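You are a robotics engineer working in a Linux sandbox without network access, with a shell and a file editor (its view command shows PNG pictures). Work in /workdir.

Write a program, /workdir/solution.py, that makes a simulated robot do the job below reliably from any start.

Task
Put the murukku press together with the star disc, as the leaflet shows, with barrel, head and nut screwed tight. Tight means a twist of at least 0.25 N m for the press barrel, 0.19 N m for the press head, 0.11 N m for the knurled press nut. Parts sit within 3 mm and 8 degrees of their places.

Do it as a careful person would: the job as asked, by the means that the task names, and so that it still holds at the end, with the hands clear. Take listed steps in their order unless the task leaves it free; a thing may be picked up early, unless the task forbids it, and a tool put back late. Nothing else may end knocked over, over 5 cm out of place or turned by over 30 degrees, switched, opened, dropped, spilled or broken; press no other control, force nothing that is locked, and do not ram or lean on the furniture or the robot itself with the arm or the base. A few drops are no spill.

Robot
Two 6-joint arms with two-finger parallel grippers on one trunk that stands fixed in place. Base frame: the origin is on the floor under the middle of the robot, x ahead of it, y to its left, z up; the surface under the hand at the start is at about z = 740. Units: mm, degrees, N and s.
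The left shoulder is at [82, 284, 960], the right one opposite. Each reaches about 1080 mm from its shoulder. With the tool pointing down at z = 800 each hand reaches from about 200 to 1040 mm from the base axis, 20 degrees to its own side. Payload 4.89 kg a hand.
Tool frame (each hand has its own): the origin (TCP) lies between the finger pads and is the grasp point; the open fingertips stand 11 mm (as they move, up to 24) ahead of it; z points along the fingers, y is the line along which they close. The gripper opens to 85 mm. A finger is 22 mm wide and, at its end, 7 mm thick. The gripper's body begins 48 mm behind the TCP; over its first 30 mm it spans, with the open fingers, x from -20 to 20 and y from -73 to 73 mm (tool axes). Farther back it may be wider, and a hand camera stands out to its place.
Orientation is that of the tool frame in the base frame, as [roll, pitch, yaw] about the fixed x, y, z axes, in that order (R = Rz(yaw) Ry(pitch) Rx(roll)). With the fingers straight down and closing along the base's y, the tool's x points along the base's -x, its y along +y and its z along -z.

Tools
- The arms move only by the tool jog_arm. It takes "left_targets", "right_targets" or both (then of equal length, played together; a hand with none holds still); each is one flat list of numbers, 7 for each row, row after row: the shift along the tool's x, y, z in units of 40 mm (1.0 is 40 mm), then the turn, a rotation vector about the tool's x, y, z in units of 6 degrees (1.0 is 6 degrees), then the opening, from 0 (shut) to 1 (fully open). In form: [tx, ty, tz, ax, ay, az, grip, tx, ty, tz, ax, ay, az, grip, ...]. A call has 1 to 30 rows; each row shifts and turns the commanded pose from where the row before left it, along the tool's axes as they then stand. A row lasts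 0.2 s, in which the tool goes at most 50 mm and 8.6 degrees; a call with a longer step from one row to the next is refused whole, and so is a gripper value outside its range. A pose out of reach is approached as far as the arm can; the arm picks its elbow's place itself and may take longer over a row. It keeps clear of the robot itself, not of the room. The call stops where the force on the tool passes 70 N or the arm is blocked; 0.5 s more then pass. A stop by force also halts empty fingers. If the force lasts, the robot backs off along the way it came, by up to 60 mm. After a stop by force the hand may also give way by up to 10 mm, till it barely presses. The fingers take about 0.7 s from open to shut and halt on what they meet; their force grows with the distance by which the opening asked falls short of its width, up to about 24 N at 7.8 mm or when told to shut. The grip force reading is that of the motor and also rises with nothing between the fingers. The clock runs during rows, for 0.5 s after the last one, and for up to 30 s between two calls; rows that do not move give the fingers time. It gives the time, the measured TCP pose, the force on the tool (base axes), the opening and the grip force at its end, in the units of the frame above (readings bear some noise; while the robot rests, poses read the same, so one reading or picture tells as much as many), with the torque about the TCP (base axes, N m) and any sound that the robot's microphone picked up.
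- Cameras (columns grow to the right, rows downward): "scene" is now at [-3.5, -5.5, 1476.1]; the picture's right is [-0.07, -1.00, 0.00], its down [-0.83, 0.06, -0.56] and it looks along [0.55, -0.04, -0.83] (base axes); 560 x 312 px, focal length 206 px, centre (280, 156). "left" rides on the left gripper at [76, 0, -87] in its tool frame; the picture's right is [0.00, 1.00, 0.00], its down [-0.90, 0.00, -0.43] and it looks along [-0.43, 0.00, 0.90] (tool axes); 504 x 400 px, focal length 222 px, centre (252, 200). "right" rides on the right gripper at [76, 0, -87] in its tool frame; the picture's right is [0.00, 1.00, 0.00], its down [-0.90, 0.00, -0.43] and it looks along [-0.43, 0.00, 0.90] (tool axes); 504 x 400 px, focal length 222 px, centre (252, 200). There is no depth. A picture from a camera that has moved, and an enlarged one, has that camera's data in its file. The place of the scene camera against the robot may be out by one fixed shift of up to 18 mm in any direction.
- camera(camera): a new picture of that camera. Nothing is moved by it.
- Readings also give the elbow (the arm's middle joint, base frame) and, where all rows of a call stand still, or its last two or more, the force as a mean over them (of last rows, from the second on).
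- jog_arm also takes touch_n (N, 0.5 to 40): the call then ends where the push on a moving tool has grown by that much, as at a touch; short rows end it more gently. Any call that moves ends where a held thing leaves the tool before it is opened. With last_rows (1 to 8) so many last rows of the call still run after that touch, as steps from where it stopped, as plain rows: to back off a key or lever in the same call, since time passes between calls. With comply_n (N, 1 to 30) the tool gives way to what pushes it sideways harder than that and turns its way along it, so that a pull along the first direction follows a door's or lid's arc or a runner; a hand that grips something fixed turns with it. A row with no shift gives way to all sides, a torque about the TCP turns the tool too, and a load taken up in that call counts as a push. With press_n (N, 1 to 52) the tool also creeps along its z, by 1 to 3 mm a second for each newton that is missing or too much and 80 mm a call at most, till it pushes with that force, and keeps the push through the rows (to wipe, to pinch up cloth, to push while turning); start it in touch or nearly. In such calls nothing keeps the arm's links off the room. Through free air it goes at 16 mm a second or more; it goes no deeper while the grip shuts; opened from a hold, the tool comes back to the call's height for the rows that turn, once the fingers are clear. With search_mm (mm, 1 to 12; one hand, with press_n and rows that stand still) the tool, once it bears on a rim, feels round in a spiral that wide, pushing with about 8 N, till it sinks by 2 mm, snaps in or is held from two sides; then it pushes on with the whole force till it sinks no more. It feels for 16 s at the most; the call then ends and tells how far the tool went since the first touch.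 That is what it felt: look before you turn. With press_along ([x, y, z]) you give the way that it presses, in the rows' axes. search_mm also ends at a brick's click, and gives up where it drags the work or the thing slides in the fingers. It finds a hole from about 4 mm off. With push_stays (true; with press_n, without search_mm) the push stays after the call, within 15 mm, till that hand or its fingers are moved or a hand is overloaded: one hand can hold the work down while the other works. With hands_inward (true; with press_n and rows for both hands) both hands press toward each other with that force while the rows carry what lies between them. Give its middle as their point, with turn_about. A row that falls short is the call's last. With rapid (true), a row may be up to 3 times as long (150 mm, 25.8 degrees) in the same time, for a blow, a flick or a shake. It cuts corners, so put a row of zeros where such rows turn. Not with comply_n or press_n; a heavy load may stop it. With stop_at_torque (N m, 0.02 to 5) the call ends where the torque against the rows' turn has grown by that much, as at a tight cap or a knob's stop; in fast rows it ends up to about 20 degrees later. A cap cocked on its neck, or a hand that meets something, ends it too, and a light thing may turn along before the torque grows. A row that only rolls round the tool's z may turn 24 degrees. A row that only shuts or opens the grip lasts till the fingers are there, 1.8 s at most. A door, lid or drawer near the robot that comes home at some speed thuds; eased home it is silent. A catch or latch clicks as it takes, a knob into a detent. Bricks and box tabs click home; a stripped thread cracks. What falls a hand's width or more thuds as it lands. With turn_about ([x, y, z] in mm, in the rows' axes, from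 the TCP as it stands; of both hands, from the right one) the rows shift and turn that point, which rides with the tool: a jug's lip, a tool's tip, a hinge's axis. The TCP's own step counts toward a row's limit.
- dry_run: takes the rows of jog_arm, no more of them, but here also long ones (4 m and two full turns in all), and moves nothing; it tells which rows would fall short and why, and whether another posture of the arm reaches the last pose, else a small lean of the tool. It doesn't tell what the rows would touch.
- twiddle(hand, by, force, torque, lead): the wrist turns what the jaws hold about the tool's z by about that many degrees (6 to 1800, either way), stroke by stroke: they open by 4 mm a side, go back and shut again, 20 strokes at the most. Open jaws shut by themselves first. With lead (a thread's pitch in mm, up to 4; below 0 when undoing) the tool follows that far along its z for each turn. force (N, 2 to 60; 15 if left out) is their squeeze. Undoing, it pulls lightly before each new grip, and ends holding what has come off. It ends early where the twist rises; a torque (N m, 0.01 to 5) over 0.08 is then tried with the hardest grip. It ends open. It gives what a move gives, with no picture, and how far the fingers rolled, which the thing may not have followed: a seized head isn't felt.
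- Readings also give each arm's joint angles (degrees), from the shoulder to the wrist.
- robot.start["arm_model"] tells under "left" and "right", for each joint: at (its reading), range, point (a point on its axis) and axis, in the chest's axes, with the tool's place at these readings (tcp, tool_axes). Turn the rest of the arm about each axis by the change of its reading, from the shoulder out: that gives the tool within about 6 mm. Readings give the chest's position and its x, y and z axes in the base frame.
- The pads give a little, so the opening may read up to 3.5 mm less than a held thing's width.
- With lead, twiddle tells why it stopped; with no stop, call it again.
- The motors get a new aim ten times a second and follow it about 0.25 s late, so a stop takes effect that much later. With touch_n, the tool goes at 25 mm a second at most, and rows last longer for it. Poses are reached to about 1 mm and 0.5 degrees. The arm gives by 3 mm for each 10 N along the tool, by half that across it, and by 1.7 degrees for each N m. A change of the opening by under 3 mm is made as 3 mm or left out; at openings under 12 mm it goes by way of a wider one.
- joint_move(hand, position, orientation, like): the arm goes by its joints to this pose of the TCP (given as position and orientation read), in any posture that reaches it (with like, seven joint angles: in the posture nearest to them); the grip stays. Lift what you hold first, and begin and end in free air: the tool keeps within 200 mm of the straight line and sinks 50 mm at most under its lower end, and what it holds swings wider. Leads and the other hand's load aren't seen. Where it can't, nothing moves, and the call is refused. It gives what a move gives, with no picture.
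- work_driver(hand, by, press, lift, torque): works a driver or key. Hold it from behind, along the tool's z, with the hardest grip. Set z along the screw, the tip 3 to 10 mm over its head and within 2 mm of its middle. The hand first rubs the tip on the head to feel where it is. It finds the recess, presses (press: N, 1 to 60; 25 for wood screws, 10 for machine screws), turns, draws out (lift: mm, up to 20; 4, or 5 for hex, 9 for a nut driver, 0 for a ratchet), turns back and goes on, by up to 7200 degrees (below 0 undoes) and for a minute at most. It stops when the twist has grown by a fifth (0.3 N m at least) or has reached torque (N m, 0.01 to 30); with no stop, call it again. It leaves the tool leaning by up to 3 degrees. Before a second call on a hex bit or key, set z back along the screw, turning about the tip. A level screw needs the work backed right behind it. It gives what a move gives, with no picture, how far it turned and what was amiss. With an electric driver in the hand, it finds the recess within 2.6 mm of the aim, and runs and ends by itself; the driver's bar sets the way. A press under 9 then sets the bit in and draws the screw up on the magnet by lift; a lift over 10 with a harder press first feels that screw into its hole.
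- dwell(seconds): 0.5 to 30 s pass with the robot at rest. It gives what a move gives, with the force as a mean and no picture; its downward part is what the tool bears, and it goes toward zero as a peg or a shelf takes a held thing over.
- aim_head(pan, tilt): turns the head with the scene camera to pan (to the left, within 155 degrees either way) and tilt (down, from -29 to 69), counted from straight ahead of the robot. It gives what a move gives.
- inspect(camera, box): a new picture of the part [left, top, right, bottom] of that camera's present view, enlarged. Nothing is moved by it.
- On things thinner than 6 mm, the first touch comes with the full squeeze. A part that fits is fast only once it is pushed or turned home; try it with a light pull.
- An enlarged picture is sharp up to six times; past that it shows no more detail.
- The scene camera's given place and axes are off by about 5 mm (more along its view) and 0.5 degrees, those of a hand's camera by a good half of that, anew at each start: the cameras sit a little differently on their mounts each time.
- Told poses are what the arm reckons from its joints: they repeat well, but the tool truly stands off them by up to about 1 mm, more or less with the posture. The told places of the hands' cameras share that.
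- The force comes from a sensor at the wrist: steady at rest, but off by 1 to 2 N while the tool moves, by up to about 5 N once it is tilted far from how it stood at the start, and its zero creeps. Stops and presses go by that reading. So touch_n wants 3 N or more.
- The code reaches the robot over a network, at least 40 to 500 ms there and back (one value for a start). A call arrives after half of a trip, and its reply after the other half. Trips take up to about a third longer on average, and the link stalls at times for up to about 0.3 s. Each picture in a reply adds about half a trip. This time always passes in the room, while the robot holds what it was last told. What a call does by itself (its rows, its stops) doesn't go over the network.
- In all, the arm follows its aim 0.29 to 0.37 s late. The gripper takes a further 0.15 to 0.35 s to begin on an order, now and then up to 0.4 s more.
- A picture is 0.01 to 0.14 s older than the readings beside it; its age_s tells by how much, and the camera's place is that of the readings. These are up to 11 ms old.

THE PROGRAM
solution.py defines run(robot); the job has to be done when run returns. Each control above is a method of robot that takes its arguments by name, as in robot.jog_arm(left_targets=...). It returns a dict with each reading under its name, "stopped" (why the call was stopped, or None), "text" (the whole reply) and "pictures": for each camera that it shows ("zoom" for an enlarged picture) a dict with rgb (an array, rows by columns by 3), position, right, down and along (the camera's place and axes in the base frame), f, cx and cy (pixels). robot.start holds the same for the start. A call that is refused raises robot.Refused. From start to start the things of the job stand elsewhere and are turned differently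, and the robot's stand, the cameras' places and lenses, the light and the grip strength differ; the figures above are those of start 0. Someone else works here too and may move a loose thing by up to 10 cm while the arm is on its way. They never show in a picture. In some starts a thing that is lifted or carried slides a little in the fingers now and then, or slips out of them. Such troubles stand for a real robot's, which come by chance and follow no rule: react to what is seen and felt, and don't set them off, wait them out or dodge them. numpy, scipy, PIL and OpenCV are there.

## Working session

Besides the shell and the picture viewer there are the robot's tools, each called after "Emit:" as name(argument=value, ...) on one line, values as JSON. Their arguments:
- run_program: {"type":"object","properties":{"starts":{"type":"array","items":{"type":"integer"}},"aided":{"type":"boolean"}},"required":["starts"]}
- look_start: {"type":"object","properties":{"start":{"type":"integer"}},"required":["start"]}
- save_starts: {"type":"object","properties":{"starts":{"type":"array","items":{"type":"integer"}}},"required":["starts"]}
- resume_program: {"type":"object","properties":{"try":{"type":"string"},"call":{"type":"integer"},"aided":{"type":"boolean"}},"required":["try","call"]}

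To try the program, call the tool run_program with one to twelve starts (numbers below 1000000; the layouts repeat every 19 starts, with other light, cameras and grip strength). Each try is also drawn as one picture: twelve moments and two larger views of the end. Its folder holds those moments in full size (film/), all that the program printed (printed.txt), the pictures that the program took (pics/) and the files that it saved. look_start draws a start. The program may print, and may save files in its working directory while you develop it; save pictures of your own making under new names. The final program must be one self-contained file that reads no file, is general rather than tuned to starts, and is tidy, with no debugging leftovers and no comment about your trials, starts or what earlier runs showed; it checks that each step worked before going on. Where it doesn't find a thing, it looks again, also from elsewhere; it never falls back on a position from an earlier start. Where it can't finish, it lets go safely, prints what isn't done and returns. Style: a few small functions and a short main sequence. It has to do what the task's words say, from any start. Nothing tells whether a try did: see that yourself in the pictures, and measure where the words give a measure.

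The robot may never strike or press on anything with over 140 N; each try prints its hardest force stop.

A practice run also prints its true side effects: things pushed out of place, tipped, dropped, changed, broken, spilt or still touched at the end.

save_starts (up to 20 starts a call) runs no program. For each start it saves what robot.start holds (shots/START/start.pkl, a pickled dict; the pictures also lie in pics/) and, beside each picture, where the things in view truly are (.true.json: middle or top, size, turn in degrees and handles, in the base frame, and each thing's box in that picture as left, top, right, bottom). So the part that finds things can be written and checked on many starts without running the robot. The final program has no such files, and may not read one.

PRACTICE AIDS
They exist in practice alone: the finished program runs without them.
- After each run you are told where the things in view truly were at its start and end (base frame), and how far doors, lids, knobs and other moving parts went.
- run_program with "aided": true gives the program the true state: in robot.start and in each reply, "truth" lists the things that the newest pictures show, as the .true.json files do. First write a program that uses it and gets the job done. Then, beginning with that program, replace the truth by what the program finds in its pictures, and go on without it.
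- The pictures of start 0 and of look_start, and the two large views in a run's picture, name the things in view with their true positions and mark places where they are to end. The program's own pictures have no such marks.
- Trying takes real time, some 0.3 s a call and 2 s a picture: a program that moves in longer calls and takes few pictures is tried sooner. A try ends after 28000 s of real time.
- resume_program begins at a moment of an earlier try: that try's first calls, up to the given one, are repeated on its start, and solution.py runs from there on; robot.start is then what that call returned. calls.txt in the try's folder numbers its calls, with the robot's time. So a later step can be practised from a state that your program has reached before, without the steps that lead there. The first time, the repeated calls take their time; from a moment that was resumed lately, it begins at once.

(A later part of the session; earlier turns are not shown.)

```bash
cd /workdir && ls && wc -l solution.py && cat build.sh && (timeout 560 python dev/fake.py "range(0,10)" > /tmp/f1.txt 2>&1 & timeout 560 python dev/fake.py "range(10,19)" > /tmp/f2.txt 2>&1 ; wait; cat /tmp/f1.txt /tmp/f2.txt)
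```

```text
build.sh
dev
dev_before_topple
dev_ctx10
dev_ctx8
last.sh
mont.py
pics
res.sh
runs
shots
solution.py
solution_060.py
solution_063.py
start0
tab.py
1361 solution.py
#!/bin/bash
cd /workdir/dev; cat geo.py shapes.py vision.py search.py arm.py bench.py hands.py steps.py > ../solution.py
for f in "$@"; do cat $f.py >> ../solution.py; done; python -m pyflakes ../solution.py 2>/dev/null; wc -l ../solution.py
0 The barrel is tightened to 0.50 N m. 4 sill 13 t=976 calls=550 pics=196 cpu=64 riH- gap3 az-111 lean62 q7 58; cr- gap15 az-157 lean15 q7 -36; cr+ gap175 az105 lean15 q7 102; gr- gap38 az165 lean15 q7 4; gr+ gap51 az165 lean15 q7 38
1 The barrel is tightened to 0.50 N m. 4 sill 39 t=974 calls=559 pics=196 cpu=73 riH- gap3 az-102 lean62 q7 87
2 The barrel is tightened to 0.50 N m. 4 sill 24 t=961 calls=546 pics=196 cpu=70 riH- gap3 az102 lean62 q7 83
3 The barrel is tightened to 0.50 N m. 4 sill 27 t=978 calls=556 pics=196 cpu=69 riH- gap3 az-129 lean62 q7 50
4 The barrel is tightened to 0.50 N m. 4 sill 44 t=968 calls=549 pics=196 cpu=58 riH- gap3 az-102 lean62 q7 72
5 The barrel is tightened to 0.50 N m. 4 sill 17 t=954 calls=545 pics=196 cpu=65 riH- gap3 az102 lean62 q7 85
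6 The barrel is tightened to 0.50 N m. 4 sill 16 t=985 calls=557 pics=196 cpu=62 riH- gap3 az-111 lean62 q7 68; cr- gap27 az-70 lean15 q7 -127; cr+ gap176 az105 lean15 q7 98; gr- gap46 az165 lean15 q7 10; gr+ gap51 az165 lean15 q7 35
7 The barrel is tightened to 0.50 N m. 4 sill 21 t=987 calls=560 pics=196 cpu=71 riH- gap3 az-102 lean62 q7 86; cr- gap27 az-164 lean-15 q7 -48; cr+ gap124 az105 lean-15 q7 113
10 The barrel is tightened to 0.50 N m. 4 sill 16 t=963 calls=550 pics=196 cpu=78 riH- gap3 az-102 lean62 q7 73
11 The barrel is tightened to 0.50 N m. 4 sill 15 t=971 calls=549 pics=196 cpu=77 riH- gap3 az-93 lean62 q7 90; cr- gap40 az56 lean13 q7 129
12 The barrel is tightened to 0.50 N m. 4 sill 75 t=927 calls=527 pics=191 cpu=57 riH- gap3 az-111 lean62 q7 66
13 The barrel is tightened to 0.50 N m. 4 sill 54 t=977 calls=554 pics=196 cpu=76 riH- gap3 az-102 lean62 q7 92
14 The barrel is tightened to 0.50 N m. 4 sill 42 t=960 calls=548 pics=196 cpu=75 riH- gap3 az102 lean62 q7 82
15 The barrel is tightened to 0.50 N m. 4 sill 99 t=965 calls=551 pics=196 cpu=75 riH- gap3 az-120 lean62 q7 50
16 The barrel is tightened to 0.50 N m. 4 sill 23 t=964 calls=548 pics=196 cpu=67 riH- gap3 az102 lean62 q7 90; cr- gap38 az-111 lean10 q7 -79
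```

```bash
cd /workdir && (timeout 500 python dev/fake.py "[8,9]" > /tmp/f1.txt 2>&1 & timeout 500 python dev/fake.py "[17,18]" > /tmp/f2.txt 2>&1 ; wait; cat /tmp/f1.txt /tmp/f2.txt); ./build.sh
```

```text
8 The barrel is tightened to 0.50 N m. 4 sill 12 t=977 calls=553 pics=196 cpu=78 riH- gap3 az-120 lean62 q7 47; gr- gap38 az165 lean15 q7 2; gr+ gap51 az165 lean15 q7 39
9 The barrel is tightened to 0.50 N m. 4 sill 31 t=973 calls=557 pics=196 cpu=78 riH- gap3 az-111 lean62 q7 89; cr- gap37 az55 lean-14 q7 122; cr+ gap106 az105 lean-25 q7 112
17 The barrel is tightened to 0.50 N m. 4 sill 22 t=969 calls=549 pics=196 cpu=77 ba- gap10 az-140 lean30 q7 31; riH- gap3 az-102 lean62 q7 82; cr- gap27 az-175 lean15 q7 -28; cr+ gap176 az105 lean15 q7 95
18 The barrel is tightened to 0.50 N m. 4 sill 32 t=960 calls=545 pics=196 cpu=77 riH- gap3 az102 lean62 q7 91
1361 ../solution.py
```

```bash
cd /workdir && cat dev/bench.py dev/hands.py
```

```text
# ---------------------------------------------------------------- the table

LOOSE = [RING, DISC, HEAD, *SPARES, BARREL, PISTON, CRANK, NUT, GRIP, WASHER]
# The wall at the table's right end, and a ledge on it, as points from the press's site.
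WALL = np.r_[box(range(-400, 400, 50), [-640], range(0, 600, 50)), box(range(-340, -60, 30), [-595], (370, 400))]
LIFTS = np.array(sorted(product((0, 15, 30, 50, 75, 110, 160, 220), repeat=2), key=sum))
WHOLE, TILES = [0, 0, 504, 400], ([0, 0, 302, 240], [202, 0, 504, 240])


def awkwardness(arm, T):
    """Hands work best from above or from their own side, with the jaws level and the camera towards the robot."""
    x, y, z = T[:3, :3].T
    return 5 * x[0] + 40 * abs(y[2]) + 30 * (1 + z[2]) + (10 * arm.sign * z[1] - 5 * z[0]) * np.hypot(*z[:2])


class Bench:
    """Both arms, and where the things on the table are known to be."""

    def __init__(self, robot):
        readings = dict(robot.start)
        self.arms = [Arm(robot, readings, side) for side in ("left", "right")]
        self.places, self.fitted, self.refuted = {}, [], []
        self.site, self.worker, self.wall = None, None, WALL[:0]

    def other(self, arm):
        return self.arms[arm is self.arms[0]]

    def middle(self, part):
        return apply(self.places[part], part.middle)

    def neighbours(self, part, point):
        return [(thing, T) for thing, T in self.places.items()
                if thing is not part and np.linalg.norm(self.middle(thing) - point) < 140]

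    def obstacles(self, arm, skip=()):
        other = self.other(arm)
        hand = apply(other.pose, box_points(other.boxes(), 4).reshape(-1, 3))
        things = [apply(T, thing.cloud) for thing, T in self.places.items() if thing not in skip]
        return np.vstack([hand, self.wall, *things])

    def choose(self, arm, options, width, also=lambda T: [T], skip=()):
        """Of options (cost, hand pose, ...), the handiest one that is clear of everything and within reach."""
        points, boxes, rated = self.obstacles(arm, skip), hand_boxes(width), []
        for option in options:
            room = np.min([gaps(points, boxes, T) for T in also(option[1])], axis=0)
            if room.min() > 1:
                tightness = max(12 - room[:-1].min(), 0) + max(12 - room[-1], 0)
                rated.append((option[0] + awkwardness(arm, option[1]) + 3 * tightness, option))
        for _, option in sorted(rated, key=lambda item: item[0]):
            if all(arm.wrist_gap(points, T) > 12 and arm.reaches(T) for T in also(option[1])):
                return option[1:]
        raise Trouble(f"the {arm.side} hand has no room")

    def plan(self, arm, goal):
        """The lowest route to a pose that is clear of everything known; if need be, out and in along the fingers."""
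        start, angles, points, boxes = arm.pose, arm.solve(goal), self.obstacles(arm), arm.boxes()
        if angles is None:
            raise Trouble(f"a pose is out of the {arm.side} arm's reach")
        room = np.minimum(gaps(points, boxes, start), gaps(points, boxes, goal)) - 3
        wrist_room = min(arm.wrist_gap(points, start) - 3, arm.wrist_gap(points, goal) - 3, 8)
        for into, out, margin, lifts in product((0, 80), (0, 80), (20, 4), LIFTS):
            a, b = back(start, out), back(goal, into)
            poses = [*(back(start, distance + 20) for distance in range(0, out, 20)),
                     *route(a, b, arm.roll_to(angles[6]), stations(a, b, lifts), 30 if arm.part else 45),
                     *(back(goal, distance - 20) for distance in range(into, 0, -20))]
            if (all(np.all(gaps(points, boxes, T) >= np.minimum(room, margin)) for T in poses)
                    and all(arm.wrist_gap(points, T) >= wrist_room for T in poses[::2])):
                return poses
        raise Trouble(f"the {arm.side} hand has no clear way")

    def travel(self, arm, goal):
        arm.follow(self.plan(arm, goal))
        if np.abs(arm.pose - goal).max() > 3:
            arm.go(goal)
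        if np.abs(arm.pose - goal).max() > 5:
            raise Trouble(f"the {arm.side} arm fell short")

    def park(self, arm):
        """Take a hand off the press and out of the way."""
        if not (arm.width or arm.part):
            release(arm, 30)
        if arm.sign * (arm.pose[1, 3] - self.site[1]) < 290 or arm.pose[2, 2] > -0.9:
            spots = box((480, 540), [self.site[1] + 310 * arm.sign], (835, 890))
            self.travel(arm, *self.choose(arm, [(spot[2] / 20, pose(spot, tool(180))) for spot in spots], 85))

    def withdraw(self):
        if self.site is not None:
            for arm in sorted(self.arms, key=lambda arm: arm.sign * (arm.pose[1, 3] - self.site[1]), reverse=True):
                self.park(arm)

    def roles(self, part):
        """The arm on a part's side (for the grip, on the crank's) and the other one, which gets out of its way."""
        if part not in self.places:
            self.survey()
        if part not in self.places:
            raise Trouble(f"the {part.name} is nowhere to be seen")
        arm = self.arms[part is GRIP or bool(self.middle(part)[1] < self.site[1] - 60)]
        self.park(self.other(arm))
        return arm, self.other(arm)

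    def survey(self):
        """Look over the table from above with both hands."""
        views = []
        self.withdraw()
        for arm, y in zip(self.arms, (190, -230)):
            shots = []
            arm.open(85)
            for x, aside, lean in (670, 25, -12), (580, -25, -5), (480, 25, 5), (400, -25, 10):
                self.travel(arm, pose([x, y + aside, 1020], tool(180, lean)))
                shots += [(arm.shoot(tile), arm.pose) for tile in TILES]
            arm.tint = table_tint([shot for shot, _ in shots])
            views.append([arm.picture(shot, hand) for shot, hand in shots])
        if LEAFLET not in self.places:
            self.find_leaflet(self.arms[0], views[0][:2])
        self.update(self.loose(), views, 0)

    def find_leaflet(self, arm, pictures):
        self.travel(arm, pose([500, 170, 1000], tool(180, -35)))
        score, T = search(LEAFLET, [arm.picture(arm.shoot(WHOLE)), *pictures], (880, 150), 200, 5, [TABLE + 5])
        if score > 0.1:
            self.places[LEAFLET] = T

    def loose(self):
        return [thing for thing in LOOSE if thing not in self.fitted]

    def trust(self, part, T):
        """A find counts for less each time that a close look has shown no such part there."""
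        return 0.6 ** sum(overlap(part, T, part, place) for thing, place in self.refuted if thing is part)

    def update(self, missing, views, least):
        """Find these things anew in the pictures (a list for each hand); the surest find takes each place."""
        known, taken = [(thing, T) for thing, T in self.places.items() if thing not in missing], {}
        found = [(score * self.trust(thing, T), thing, T) for thing, pictures in product(missing, views)
                 for score, T in finds(thing, pictures, known, self.places.get(thing)) if score > least]
        for _, thing, T in sorted(found, key=lambda item: -item[0]):
            if thing not in taken and not any(overlap(thing, T, *item) for item in taken.items()):
                taken[thing] = T
        self.places.update(taken)

    def still_there(self, thing, pictures):
        if thing not in self.places:
            return False
        T = self.places[thing]
        seeing = [picture for picture in pictures if picture.shows(apply(T, thing.points)) > 0.8]
        if seeing:
            T, _ = fit(thing, T, seeing, [4, 4, 4, 4, 4, 4], reach=3)
            if merit(thing, T, seeing) < 0.2:
                return False
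        self.places[thing] = T
        return True

    def viewpoints(self, arm, point, top, overhead=25):
        """Take a hand to two poses side by side from which its camera looks down on a point."""
        def pair(T):
            return [T @ pose(30 * side * Y) for side in (-1, 1)]

        options = []
        for azimuth, lean, rise in box((180, 135, 225, 90, 270), (0, 15, 30), (0, 40)):
            R = tool(azimuth, lean)
            spot = point - overhead * R[:, 0]
            height = max(TABLE + 90, top + 25) + rise
            options.append((lean / 3 + rise / 4, pose(spot + R[:, 2] * (height - spot[2]) / R[2, 2], R)))
        for T in sorted(pair(*self.choose(arm, options, arm.width, pair)), key=lambda T: np.linalg.norm(T - arm.pose)):
            self.travel(arm, T)
            yield

    def look(self, arm, part):
        """Find a loose part's pose from close by, following it if it was moved; returns the pictures."""
        arm.open(85)
        for _ in range(3):
            middle, wide, close = self.middle(part), [], []
            for _ in self.viewpoints(arm, middle, apply(self.places[part], part.points)[:, 2].max()):
                wide.append(arm.picture(arm.shoot(WHOLE)))
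                close.append(arm.close_up(middle, part.size + 22))
            self.update([thing for thing in self.loose() if not self.still_there(thing, wide)], [wide], 0.2)
            if np.linalg.norm(self.middle(part) - middle) < 14:
                step, floors = np.clip(part.size / 18, 1, 3), np.linspace(TABLE, POST, 5)
                score, T = search(part, close, self.middle(part), 9, step, floors, self.neighbours(part, middle))
                if score > 0.14:
                    self.places[part] = level(part, T)
                    return close
        self.refuted.append((part, self.places.pop(part)))
        raise Trouble(f"the {part.name} is not where it was seen")

    def press(self):
        """The round parts that are fitted so far, as one part."""
        pieces = [piece.raised(self.places[part][2, 3] - TABLE)
                  for part in (RING, BARREL, HEAD) if part in self.fitted for piece in part.pieces]
        return Part("press", pieces, 0, shiny=BARREL in self.fitted)

    def sight_press(self, arm, height):
        """Correct the place of the press from a picture of it at this height, taken from where the hand is."""
        carried = [apply(arm.pose @ arm.in_hand, piece.points) for piece in arm.part.pieces] if arm.part else []
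        picture = arm.close_up(self.site + height * UP, 50, carried)
        above = [(part, self.places[part]) for part in (CRANK, WASHER, NUT) if part in self.fitted]
        T, support = fit(self.press(), pose(self.site), [picture], [3, 3, 0.3, 0.1, 0.1, 0.1], above)
        if support < 0.15:
            raise Trouble("the press is not where it was")
        self.shift_press(apply(T, height * UP) - self.site)

    def find_press(self):
        """Look for the press from high above, as it may have been moved."""
        arm, press = self.worker, self.press()
        self.park(self.other(arm))
        arm.open(85)
        pictures = [arm.close_up(self.site, 170) for _ in self.viewpoints(arm, self.site, TABLE + 210)]
        score, T = search(press, pictures, self.site, 110, 2.5, [TABLE])
        if score < 0.1:
            raise Trouble("the press is nowhere to be seen")
        self.shift_press(apply(T, press.middle) - self.site)

    def shift_press(self, shift):
        self.site = self.site + shift * [1, 1, 0]
        self.places.update({part: moved(self.places[part], shift * [1, 1, 0]) for part in self.fitted})


# ---------------------------------------------------------------- handling

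# A grip on a part: the height on its axis, how far the fingertips pass that, the width, the hand's leans and
# azimuths in the part's frame, and how far the grip lies beside the axis.
Hold = namedtuple("Hold", "height depth width leans azimuths aside", defaults=((0,), range(0, 360, 15), 0))

ANY_LEAN, STEEP = (0, 15, -15, 25, -25, 35, -35), (-40, 50, -32, 58, -70, 85, -85, -100, 115, -118, 135, -135)
TOP_HOLDS = {RING: Hold(12, 6, 57, ANY_LEAN), DISC: Hold(1, 7, 47, (0, 8, -8)), BARREL: Hold(78, 12, 48),
             PISTON: Hold(27, 5, 16, (0, 12, -12, 20, -20)), HEAD: Hold(62, 6, 22, ANY_LEAN),
             CRANK: Hold(7, 4.5, 21.6, ANY_LEAN, (180, 0)), WASHER: Hold(1, 6.5, 18, (0,), (180, 0)),  # across its rail
             NUT: Hold(9, 4.5, 22, ANY_LEAN), GRIP: Hold(20, 6, 17.5, ANY_LEAN)}
SIDE_HOLDS = {BARREL: Hold(66, 12, 48, (-60, -70, -50, 60, 70)), HEAD: Hold(8, 8, 57, (-65, -75, -58, 75, 85)),
              PISTON: Hold(11, 4, 41, STEEP)}
LOW_HOLDS = {DISC: Hold(14, 9, 47, (60, 56)), WASHER: Hold(14, 9, 18, (60, 56)), NUT: Hold(6, 2, 22, STEEP),
             CRANK: Hold(6, 3, 70.4, STEEP, (90, 270), 24.4), GRIP: Hold(12, 0, 17.5, STEEP)}

# Heights of each part's foot over the table: where it enters, below which it is in, down to which the hand feels
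# for its place, where it is let go and where it ends.
Fit = namedtuple("Fit", "entry inside deepest stop seat")
FITS = {DISC: Fit(24, 27, 18, 24, 4), BARREL: Fit(18, 14, 8.5, 12, 6), PISTON: Fit(96, 92, 72, 72, 6),
        HEAD: Fit(96, 92, 84, 90, 84), CRANK: Fit(174, 170, 144, 150, 150), WASHER: Fit(174, 171.5, 161, 167, 162),
        NUT: Fit(174, 172.4, 165, 171, 164), GRIP: Fit(188, 184, 156, 162, 162)}
PIN = np.array([51.7, 0, 0])


def hold_point(hold):
    return hold.aside * X + hold.height * UP


def hold_pose(hold, azimuth, lean=0):
    return back(pose(hold_point(hold), tool(azimuth, lean)), fingertip(hold.width) - hold.depth)


def hold_for(part, T, towards):
    """From above; from the side where a part is to be turned; with the pads' corners where a small one has fallen."""
    fallen = T[2, 3] < BOARD + 4 if part in (DISC, WASHER) else tilt(T) > 45
    return {**TOP_HOLDS, **SIDE_HOLDS, **LOW_HOLDS}[part] if fallen or np.any(towards) else TOP_HOLDS[part]


def grasps(part, T, hold, towards):
    """The ways to take a part as it lies: cost, hand pose and the part's pose."""
    ends = [T, T @ pose(2 * part.middle, turn(Y, 180))] if part in (BARREL, GRIP) and hold != TOP_HOLDS[part] else [T]
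    tips, floor = box_points(hand_boxes(hold.width)[:2]), apply(T, part.points)[:, 2].min()
    floor -= 8 if part in (DISC, WASHER) else 5 * (part not in (RING, BARREL, HEAD))
    for end, (rank, lean), azimuth in product(ends, enumerate(hold.leans), hold.azimuths):
        hand = end @ hold_pose(hold, azimuth, lean)
        if end[:3, 2] @ towards >= 0 and apply(hand, tips)[..., 2].min() > floor:
            yield 5 * rank + 15 * (part is CRANK and azimuth == 0), hand, end


def way_in(hand):
    return [hand, moved(hand, 30 * UP), back(hand, 40), moved(back(hand, 40), 35 * UP)]


def close_in(arm, goal, width):
    """Bring the open fingers to a part from just behind it, feeling the way, and grip it."""
    if not arm.go(back(goal, 9), 3, touch_n=4) and not arm.go(goal, 1.5, touch_n=4):
        return arm.grip(width)
    if (goal - arm.pose)[:3, 3] @ goal[:3, 2] > 7:
        raise Trouble(f"the {arm.side} hand met something on its way in")
    return arm.grip(width, press_n=3)


def pinch(arm, goal, width):
    """Lower the open fingers until their corners touch the surface beside a low part, and grip it."""
    arm.go(moved(goal, 8 * UP), 5)
    arm.go(moved(goal, -6 * UP), 1, touch_n=3)
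    arm.grip(width)


def pick(bench, arm, part, towards=np.zeros(3)):
    """Take a loose part and lift it clear; tells whether it stood upright.

    Given a direction, it is taken from the side by the end that points that way."""
    pictures = bench.look(arm, part)
    hold = hold_for(part, bench.places[part], towards)
    take, spare = (pinch, 10) if hold in LOW_HOLDS.values() else (close_in, 24 if part is RING else 16)
    opening = min(hold.width + spare, 85)
    hand, T = bench.choose(arm, grasps(part, bench.places[part], hold, towards), opening, way_in, [part])
    arm.open(opening)
    bench.travel(arm, back(hand, 35))
    middle = apply(T, part.middle)
    pictures.append(arm.close_up(middle, part.size + 12))
    others = bench.neighbours(part, middle)
    seen, _ = fit(part, T, pictures, [2] * 6, others, 1.2)
    if fit(part, seen, pictures[-1:], [1] * 6, others, 1.2)[1] < 0.18:
        raise Trouble(f"the {part.name} has been moved")
    take(arm, moved(hand, apply(seen - T, hold_point(hold))), hold.width)
    arm.part, arm.in_hand, arm.taken_at = part, np.linalg.inv(arm.pose) @ seen, arm.pose
    arm.in_hand[1, 3] -= apply(arm.in_hand, hold_point(hold))[1]
    del bench.places[part]
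    arm.go(moved(arm.pose, 30 * UP), 10)
    return tilt(T) < 45


def sight_part(arm):
    """Correct the pose of the carried part in the hand from a picture."""
    part, hand = arm.part, arm.pose
    picture = arm.close_up(apply(hand @ arm.in_hand, part.middle), part.size + 12)
    T, support = fit(part, hand @ arm.in_hand, [picture], [2, 1, 1, 1, 3, 1], reach=2, axes=hand[:3, :3])
    if support < 0.15:
        raise Trouble(f"the {part.name} has shifted in the fingers")
    arm.in_hand = np.linalg.inv(hand) @ T


def release(arm, spare=12):
    """Open the fingers and draw them back."""
    arm.open(max(arm.width, arm.read("opening") + spare * (arm.width == 0)))
    arm.go(back(arm.pose, 40), 10)


def set_down(bench, arm, hand):
    """Lower the carried part by touch onto what lies under this pose of the hand, and let go."""
    part = arm.part
    bench.travel(arm, moved(hand, 30 * UP))
    if not arm.go(moved(hand, 10 * UP), 3, touch_n=4):
        arm.go(moved(hand, -8 * UP), 1, touch_n=3)
    bench.places[part] = arm.pose @ arm.in_hand
    release(arm)


def put(bench, arm, spots, slants):
    """Put the carried part on the freest of these spots on the table, at the least of these slants that leaves room."""
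    points, part, options = bench.obstacles(arm), arm.part, []
    for spot, slant, sign, yaw in product(spots, slants, (1, -1), range(0, 360, 30)):
        room = np.linalg.norm((points - spot)[:, :2], axis=1).min()
        T = pose(R=turn(UP, yaw) @ turn(arm.in_hand[1, :3], sign * slant)) @ pose(-part.middle)
        if room > 55 or len(spots) == 1:
            options.append((max(80 - room, 0) + slant * (2 if slant < 45 else 4),
                            moved(T, spot - UP * apply(T, part.points)[:, 2].min()) @ np.linalg.inv(arm.in_hand)))
    set_down(bench, arm, *bench.choose(arm, options, arm.read("opening") + 12, way_in))
    if tilt(bench.places[part]) < 45 and not part.period:
        bench.places[part] = pose(bench.places[part][:3, 3] * [1, 1, 0] + TABLE * UP)


def put_aside(bench, arm, slants=(0, 10, 15, 25, 32, 55, 75, 90)):
    """Put the carried part beside the press; unless told otherwise, as nearly upright as the hand can."""
    bench.park(bench.other(arm))
    radius, angles = (135, range(60, 151, 30)) if HEAD in bench.fitted else (100, range(0, 181, 30))
    put(bench, arm, [bench.site + turn(UP, -angle) @ X * radius for angle in angles], slants)


def turn_over(bench, arm):
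    """Stand the carried barrel aside, lay it down, take it by its other end and stand it up again."""
    put_aside(bench, arm)
    pick(bench, arm, BARREL, UP)
    put_aside(bench, arm, [90])
    pick(bench, arm, BARREL, -bench.places[BARREL][:3, 2])
    put_aside(bench, arm)


def seat(bench, part):
    """The point on the table under a part's place in the press."""
    return apply(bench.places[CRANK], PIN) * [1, 1, 0] + TABLE * UP if part is GRIP else bench.site


def seated(bench, part):
    return pose(bench.site + FITS[part].seat * UP)


def placing(bench, arm, part):
    """How to turn the carried part, upright, so that the hand has room over its place; the crank points right."""
    def swept(hand):
        return [hand, moved(hand, (FITS[part].entry - FITS[part].stop + 30) * UP)]

    options = []
    for yaw in range(0, 360, 15):
        T = pose(seat(bench, part) + FITS[part].stop * UP, turn(UP, yaw))
        options.append((30 * T[1, 0] * (part is CRANK), T @ np.linalg.inv(arm.in_hand), T[:3, :3]))
    return bench.choose(arm, options, arm.read("opening") + 12, swept, bench.fitted)[1]


def insert(bench, arm, part):
    """Lower the carried part into its place by sight and touch, trying a little to the side where it catches.

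    Returns the height that its foot came to, and how it is turned."""
    entry, inside, deepest, *_ = FITS[part]
    R = placing(bench, arm, part)

    def aim(height, offset=(0, 0)):
        return pose(seat(bench, part) + [*offset, height], R) @ np.linalg.inv(arm.in_hand)

    def sight():
        sight_part(arm)
        bench.sight_press(arm, entry - 15)
        if part is GRIP:
            sight_crank(bench, arm)

    def lower(offset):
        arm.go(aim(entry + 6, offset))
        arm.go(aim(entry + 3, offset))
        arm.go(aim(deepest, offset), 1, touch_n=3)
        return (arm.pose @ arm.in_hand)[2, 3] - TABLE

    bench.travel(arm, aim(entry + 30))
    sight()
    if part in (WASHER, NUT):  # a touch on the stud's top tells how deep they sit in the fingers
        error = lower(4.5 * arm.pose[:2, 1]) - entry
        arm.in_hand = moved(arm.in_hand, -np.clip(error, -4, 4) * arm.pose[2, :3])
    for offset in [(0, 0), (0, 0), *(turn(UP, 137.5 * k)[:2, 0] * (0.7 + 0.12 * k) for k in range(10))]:
        arm.go(aim(entry + 9), 10)
        sight()
        height = lower(offset)
        if height < inside:
            return height, R
    raise Trouble(f"the {part.name} does not go into its place")


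def push_crank(bench, arm):
    """Push down a crank that has caught on the spindle, with a fingertip on either side of the stud."""
    hand = seated(bench, CRANK) @ hold_pose(Hold(12, 0, 12), bearing(arm.pose[:3, 0]))
    arm.open(12)
    bench.travel(arm, back(hand, 20))
    arm.go(back(hand, -4), 1, touch_n=6)
    arm.go(back(hand, 40), 10)


def sight_crank(bench, arm):
    """Find in a picture how the clamped crank is turned about the spindle."""
    carried = [apply(arm.pose @ arm.in_hand, arm.part.points)] if arm.part else []
    picture = arm.close_up(bench.middle(CRANK), 50 if arm.part else 80, carried)
    others = [(part, bench.places[part]) for part in (HEAD, NUT)]
    yaws = bearing(bench.places[CRANK][:3, 0]) + (np.arange(-10, 11, 5) if arm.part else np.arange(0, 360, 5))
    T, support = max((fit(CRANK, pose(bench.site + FITS[CRANK].seat * UP, turn(UP, yaw)), [picture],
                          [1, 1, 0.3, 0.2, 0.2, 3], others) for yaw in yaws), key=lambda item: item[1])
    if support < 0.2:
        raise Trouble("the crank is not where it was")
    bench.places[CRANK] = T


def sits(bench, arm, part):
    """Whether two pictures show a part where it should sit."""
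    T, top = bench.places[part], max(apply(bench.places[thing], thing.points)[:, 2].max() for thing in bench.fitted)
    arm.open(85)
    pictures = []
    for _ in bench.viewpoints(arm, apply(T, part.middle), top, 76 if part is PISTON else 25):
        bench.sight_press(arm, min(T[2, 3] - TABLE + part.middle[2], 110))
        pictures.append(arm.close_up(bench.middle(part), part.size + 12))
    T = bench.places[part]
    seen, support = fit(part, T, pictures, [1, 1, 3, 5, 5, 5], bench.neighbours(part, T[:3, 3]))
    bench.places[part] = seen if part is CRANK else T
    play = [3.5, 3.5, 8 if part is WASHER else 3.5]  # the nut takes a washer down the stud
    return support > 0.12 and np.linalg.norm(apply(seen - T, part.middle) / play) < 1 and tilt(seen) < 10
```

```bash
cd /workdir && cat dev/steps.py
```

```text
# ---------------------------------------------------------------- screwing

# The twist asked for and the one aimed at; the push, the twist that ends the running in and its most strokes;
# how the other hand holds the press (heights from the table); and the hold for the last turn.
Thread = namedtuple("Thread", "tight aim push snug strokes steady hold")
THREADS = {BARREL: Thread(0.25, 0.35, 8, 0.14, 5, Hold(16.3, 9.5, 57, (62,)), Hold(88, 9, 48)),
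           HEAD: Thread(0.19, 0.33, 6, 0.12, 5, Hold(47, 12, 48, (70,)), Hold(5, 11, 57, (-50,))),
           NUT: Thread(0.11, 0.145, 4, 0.08, 10, Hold(91, 11, 57, (72,)), TOP_HOLDS[NUT])}


def steady(bench, arm, hold):
    """Take hold of the press from the arm's own side."""
    def way(hand):
        return [hand, back(hand, 28), back(hand, 55)]

    if arm.width:
        bench.park(bench.other(arm))
        arm.open(85)
        grips = [(abs(aside) / 4, hold_pose(hold, (aside - 102) * arm.sign, hold.leans[0]))
                 for aside in range(-45, 46, 9)]
        hand, grip = bench.choose(arm, [(cost, pose(bench.site) @ T, T) for cost, T in grips], 85, way, bench.fitted)
        bench.travel(arm, back(hand, 55))
        bench.sight_press(arm, hold.height + 10)
        close_in(arm, pose(bench.site) @ grip, hold.width)


def run_in(bench, arm, part):
    """Spin a part down its thread from above, stroke by stroke, until it resists."""
    thread, hold = THREADS[part], TOP_HOLDS[part]
    hand = hold_pose(hold, 180)
    arm.open(hold.width + 14)
    bench.travel(arm, back(seated(bench, part) @ hand, 35))
    arm.roll(arm.roll_to(-165 * arm.sense), 20)
    bench.sight_press(arm, min(FITS[part].seat + hold.height, 110))
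    for stroke in range(thread.strokes):
        arm.roll(arm.roll_to(-165 * arm.sense), 20)
        goal = seated(bench, part) @ hold_pose(hold, bearing(arm.pose[:3, 0]))
        if stroke:
            arm.go(goal)
            arm.grip(hold.width)
        else:
            close_in(arm, goal, hold.width)
        stopped = arm.roll(330, 12, press_n=thread.push, stop_at_torque=thread.snug)
        arm.open(hold.width + 14)
        if stopped:
            break
    bench.places[part] = seated(bench, part)
    release(arm)


def tighten(bench, arm, part):
    """Turn a part in small steps until a wrist measures a twist well over the one asked for.

    A leaning hand's reading drifts as it swings; there the hand that holds the press measures."""
    thread = THREADS[part]
    hold, lean = thread.hold, thread.hold.leans[0]
    hand = hold_pose(hold, bearing(bench.other(arm).pose[:3, 0]) + 20, lean)
    meter, sign = (bench.other(arm), -1) if lean else (arm, 1)
    arm.open(hold.width + 16)
    bench.travel(arm, back(seated(bench, part) @ hand, 40))
    bench.sight_press(arm, min(FITS[part].seat + hold.height, 110))
    zero = np.mean([meter.rest().twist(bench.site) for _ in range(5)])
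    close_in(arm, seated(bench, part) @ hand, hold.width)
    twists = [0, 0]
    while len(twists) < 22 and np.mean(twists[-3:]) < thread.aim:
        arm.swing(bench.site, -UP, 2.4, 1.2)
        twists.append(sign * (meter.twist(bench.site) - zero))
    release(arm, 16)
    if np.mean(twists[-3:]) < 1.15 * thread.tight:
        raise Trouble(f"the {part.name} does not come tight")
    print(f"The {part.name} is tightened to {np.mean(twists[-3:]):.2f} N m.")


# ---------------------------------------------------------------- the job

def calibrate_hand(bench, arm):
    """Measure how a hand's camera sits, from pictures of the ring taken with the hand turned three ways."""
    pictures = []
    bench.park(bench.other(arm))
    arm.open(85)
    for azimuth, height, aside in zip((190, 190, 100, 100, 280, 280), (60, 100) * 3, (0, -50, 0, 50, 0, 50)):
        bench.travel(arm, pose(bench.site + height * UP, tool(azimuth * arm.sign)) @ pose(aside * Y))
        pictures.append(arm.close_up(bench.site + 9 * UP, 55))
    score, T = search(RING, pictures[:1], bench.site, 18, 2, [TABLE])
    if score < 0.2:
        raise Trouble("the ring is not where it was put")
    error, T = calibrate(RING, pose(T[:3, 3] * [1, 1, 0] + TABLE * UP), pictures)
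    if min(merit(RING, T, [picture]) for picture in pictures) < 0.15:
        raise Trouble("the pictures of the ring disagree")
    arm.error = error
    bench.shift_press(T[:3, 3] - bench.site)


def set_ring(bench, ring):
    """Stand the ring in the open between the two hands, and use it to check their cameras."""
    bench.fitted.clear()
    if DISC not in bench.places:
        bench.survey()
    if DISC not in bench.places:
        raise Trouble("the star disc is nowhere to be seen")
    bench.site = bench.middle(DISC) * [1, 1, 0] + [130, -250, TABLE]
    bench.wall = bench.site + WALL
    arm, other = bench.roles(ring)
    pick(bench, arm, ring)
    put(bench, arm, [bench.site], [0])
    bench.fitted.append(ring)
    bench.places[ring], bench.worker = pose(bench.site), arm
    calibrate_hand(bench, arm)
    calibrate_hand(bench, other)


def check_seat(bench, part):
    """See that a part sits in its place; if it doesn't, it counts as loose again."""
    if not (sits(bench, bench.worker, part) or sits(bench, bench.worker, part)):
        bench.fitted.remove(part)
        raise Trouble(f"the {part.name} does not sit in its place")


def fit_part(bench, part):
    """Fetch a part, stand it up first if it lies, put it in its place and see that it sits there.

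    Only one end of the barrel has the ring's thread: the other one sinks too deep, and is turned up."""
    *_, stop, end = FITS[part]
    for _ in range(5):
        if part in bench.fitted:
            return check_seat(bench, part)
        if part is BARREL and DISC not in bench.fitted:
            fit_part(bench, DISC)
        arm, other = bench.roles(part)
        if not pick(bench, arm, part):
            put_aside(bench, arm)
            continue
        if part is GRIP:
            steady(bench, other, THREADS[NUT].steady)
        height, R = insert(bench, arm, part)
        if part is BARREL and height < stop - 1.8:
            arm.go(moved(arm.pose, 25 * UP), 5)
            turn_over(bench, arm)
            bench.worker = arm
            check_seat(bench, DISC)
            continue
        bench.places[part], bench.worker = pose(seat(bench, part) + (stop if part in THREADS else end) * UP, R), arm
        bench.fitted.append(part)
        release(arm, 7 if part is PISTON else 12)
        if part is CRANK and height > stop + 4:
            push_crank(bench, arm)
    raise Trouble(f"the {part.name} does not catch the thread")


def screw(bench, part):
    """Run a part in, then tighten it while the other hand holds the press."""
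    if part not in bench.fitted:
        fit_part(bench, part)
    arm, other = bench.worker, bench.other(bench.worker)
    bench.park(other)
    if part is NUT:
        steady(bench, other, THREADS[part].steady)
    run_in(bench, arm, part)
    steady(bench, other, THREADS[part].steady)
    tighten(bench, arm, part)
    bench.park(other)
    if not sits(bench, arm, part):
        raise Trouble(f"the {part.name} is not screwed down")
    if part is NUT:
        sight_crank(bench, arm)


def free_hands(bench):
    """Put down what a hand carries, let go of what it holds, and draw it out from among the things."""
    for arm in sorted(bench.arms, key=lambda arm: arm.part is not None):
        if arm.part and arm.rest().read("opening") < 8:
            bench.places[arm.part] = pose(arm.pose[:3, 3] * [1, 1, 0] + TABLE * UP)
            arm.open(85)
        if arm.part in SIDE_HOLDS and np.linalg.norm((arm.pose - arm.taken_at)[:2, 3]) > 5:
            put_aside(bench, arm)
        elif arm.part:
            set_down(bench, arm, arm.taken_at)
        elif not arm.width or gaps(bench.obstacles(arm), arm.boxes(), arm.pose).min() < 12:
            release(arm, 16)


def attempt(bench, step, part, tries=7):
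    for again in range(tries):
        part.upset = again > 0
        try:
            free_hands(bench)
            if again and bench.fitted and step is not withdraw:
                bench.find_press()
            if again and step is screw:
                bench.worker = bench.other(bench.worker)
            if again == 2 and step is not withdraw:
                bench.survey()
            step(bench, part)
            return True
        except Trouble as trouble:
            print(f"{step.__name__} ({part.name}): {trouble}")
    return False


def withdraw(bench, _):
    bench.withdraw()


STEPS = [(set_ring, RING), (fit_part, DISC), (fit_part, BARREL), (screw, BARREL), (fit_part, PISTON), (fit_part, HEAD),
         (screw, HEAD), (fit_part, CRANK), (fit_part, WASHER), (fit_part, NUT), (screw, NUT), (fit_part, GRIP)]


def run(robot):
    bench, steps = Bench(robot), list(STEPS)
    while steps and attempt(bench, *steps[0]):
        del steps[0]
    attempt(bench, withdraw, RING)
    print("Not done: " + ", ".join(f"{step.__name__} ({part.name})" for step, part in steps) if steps else "Done.")
```

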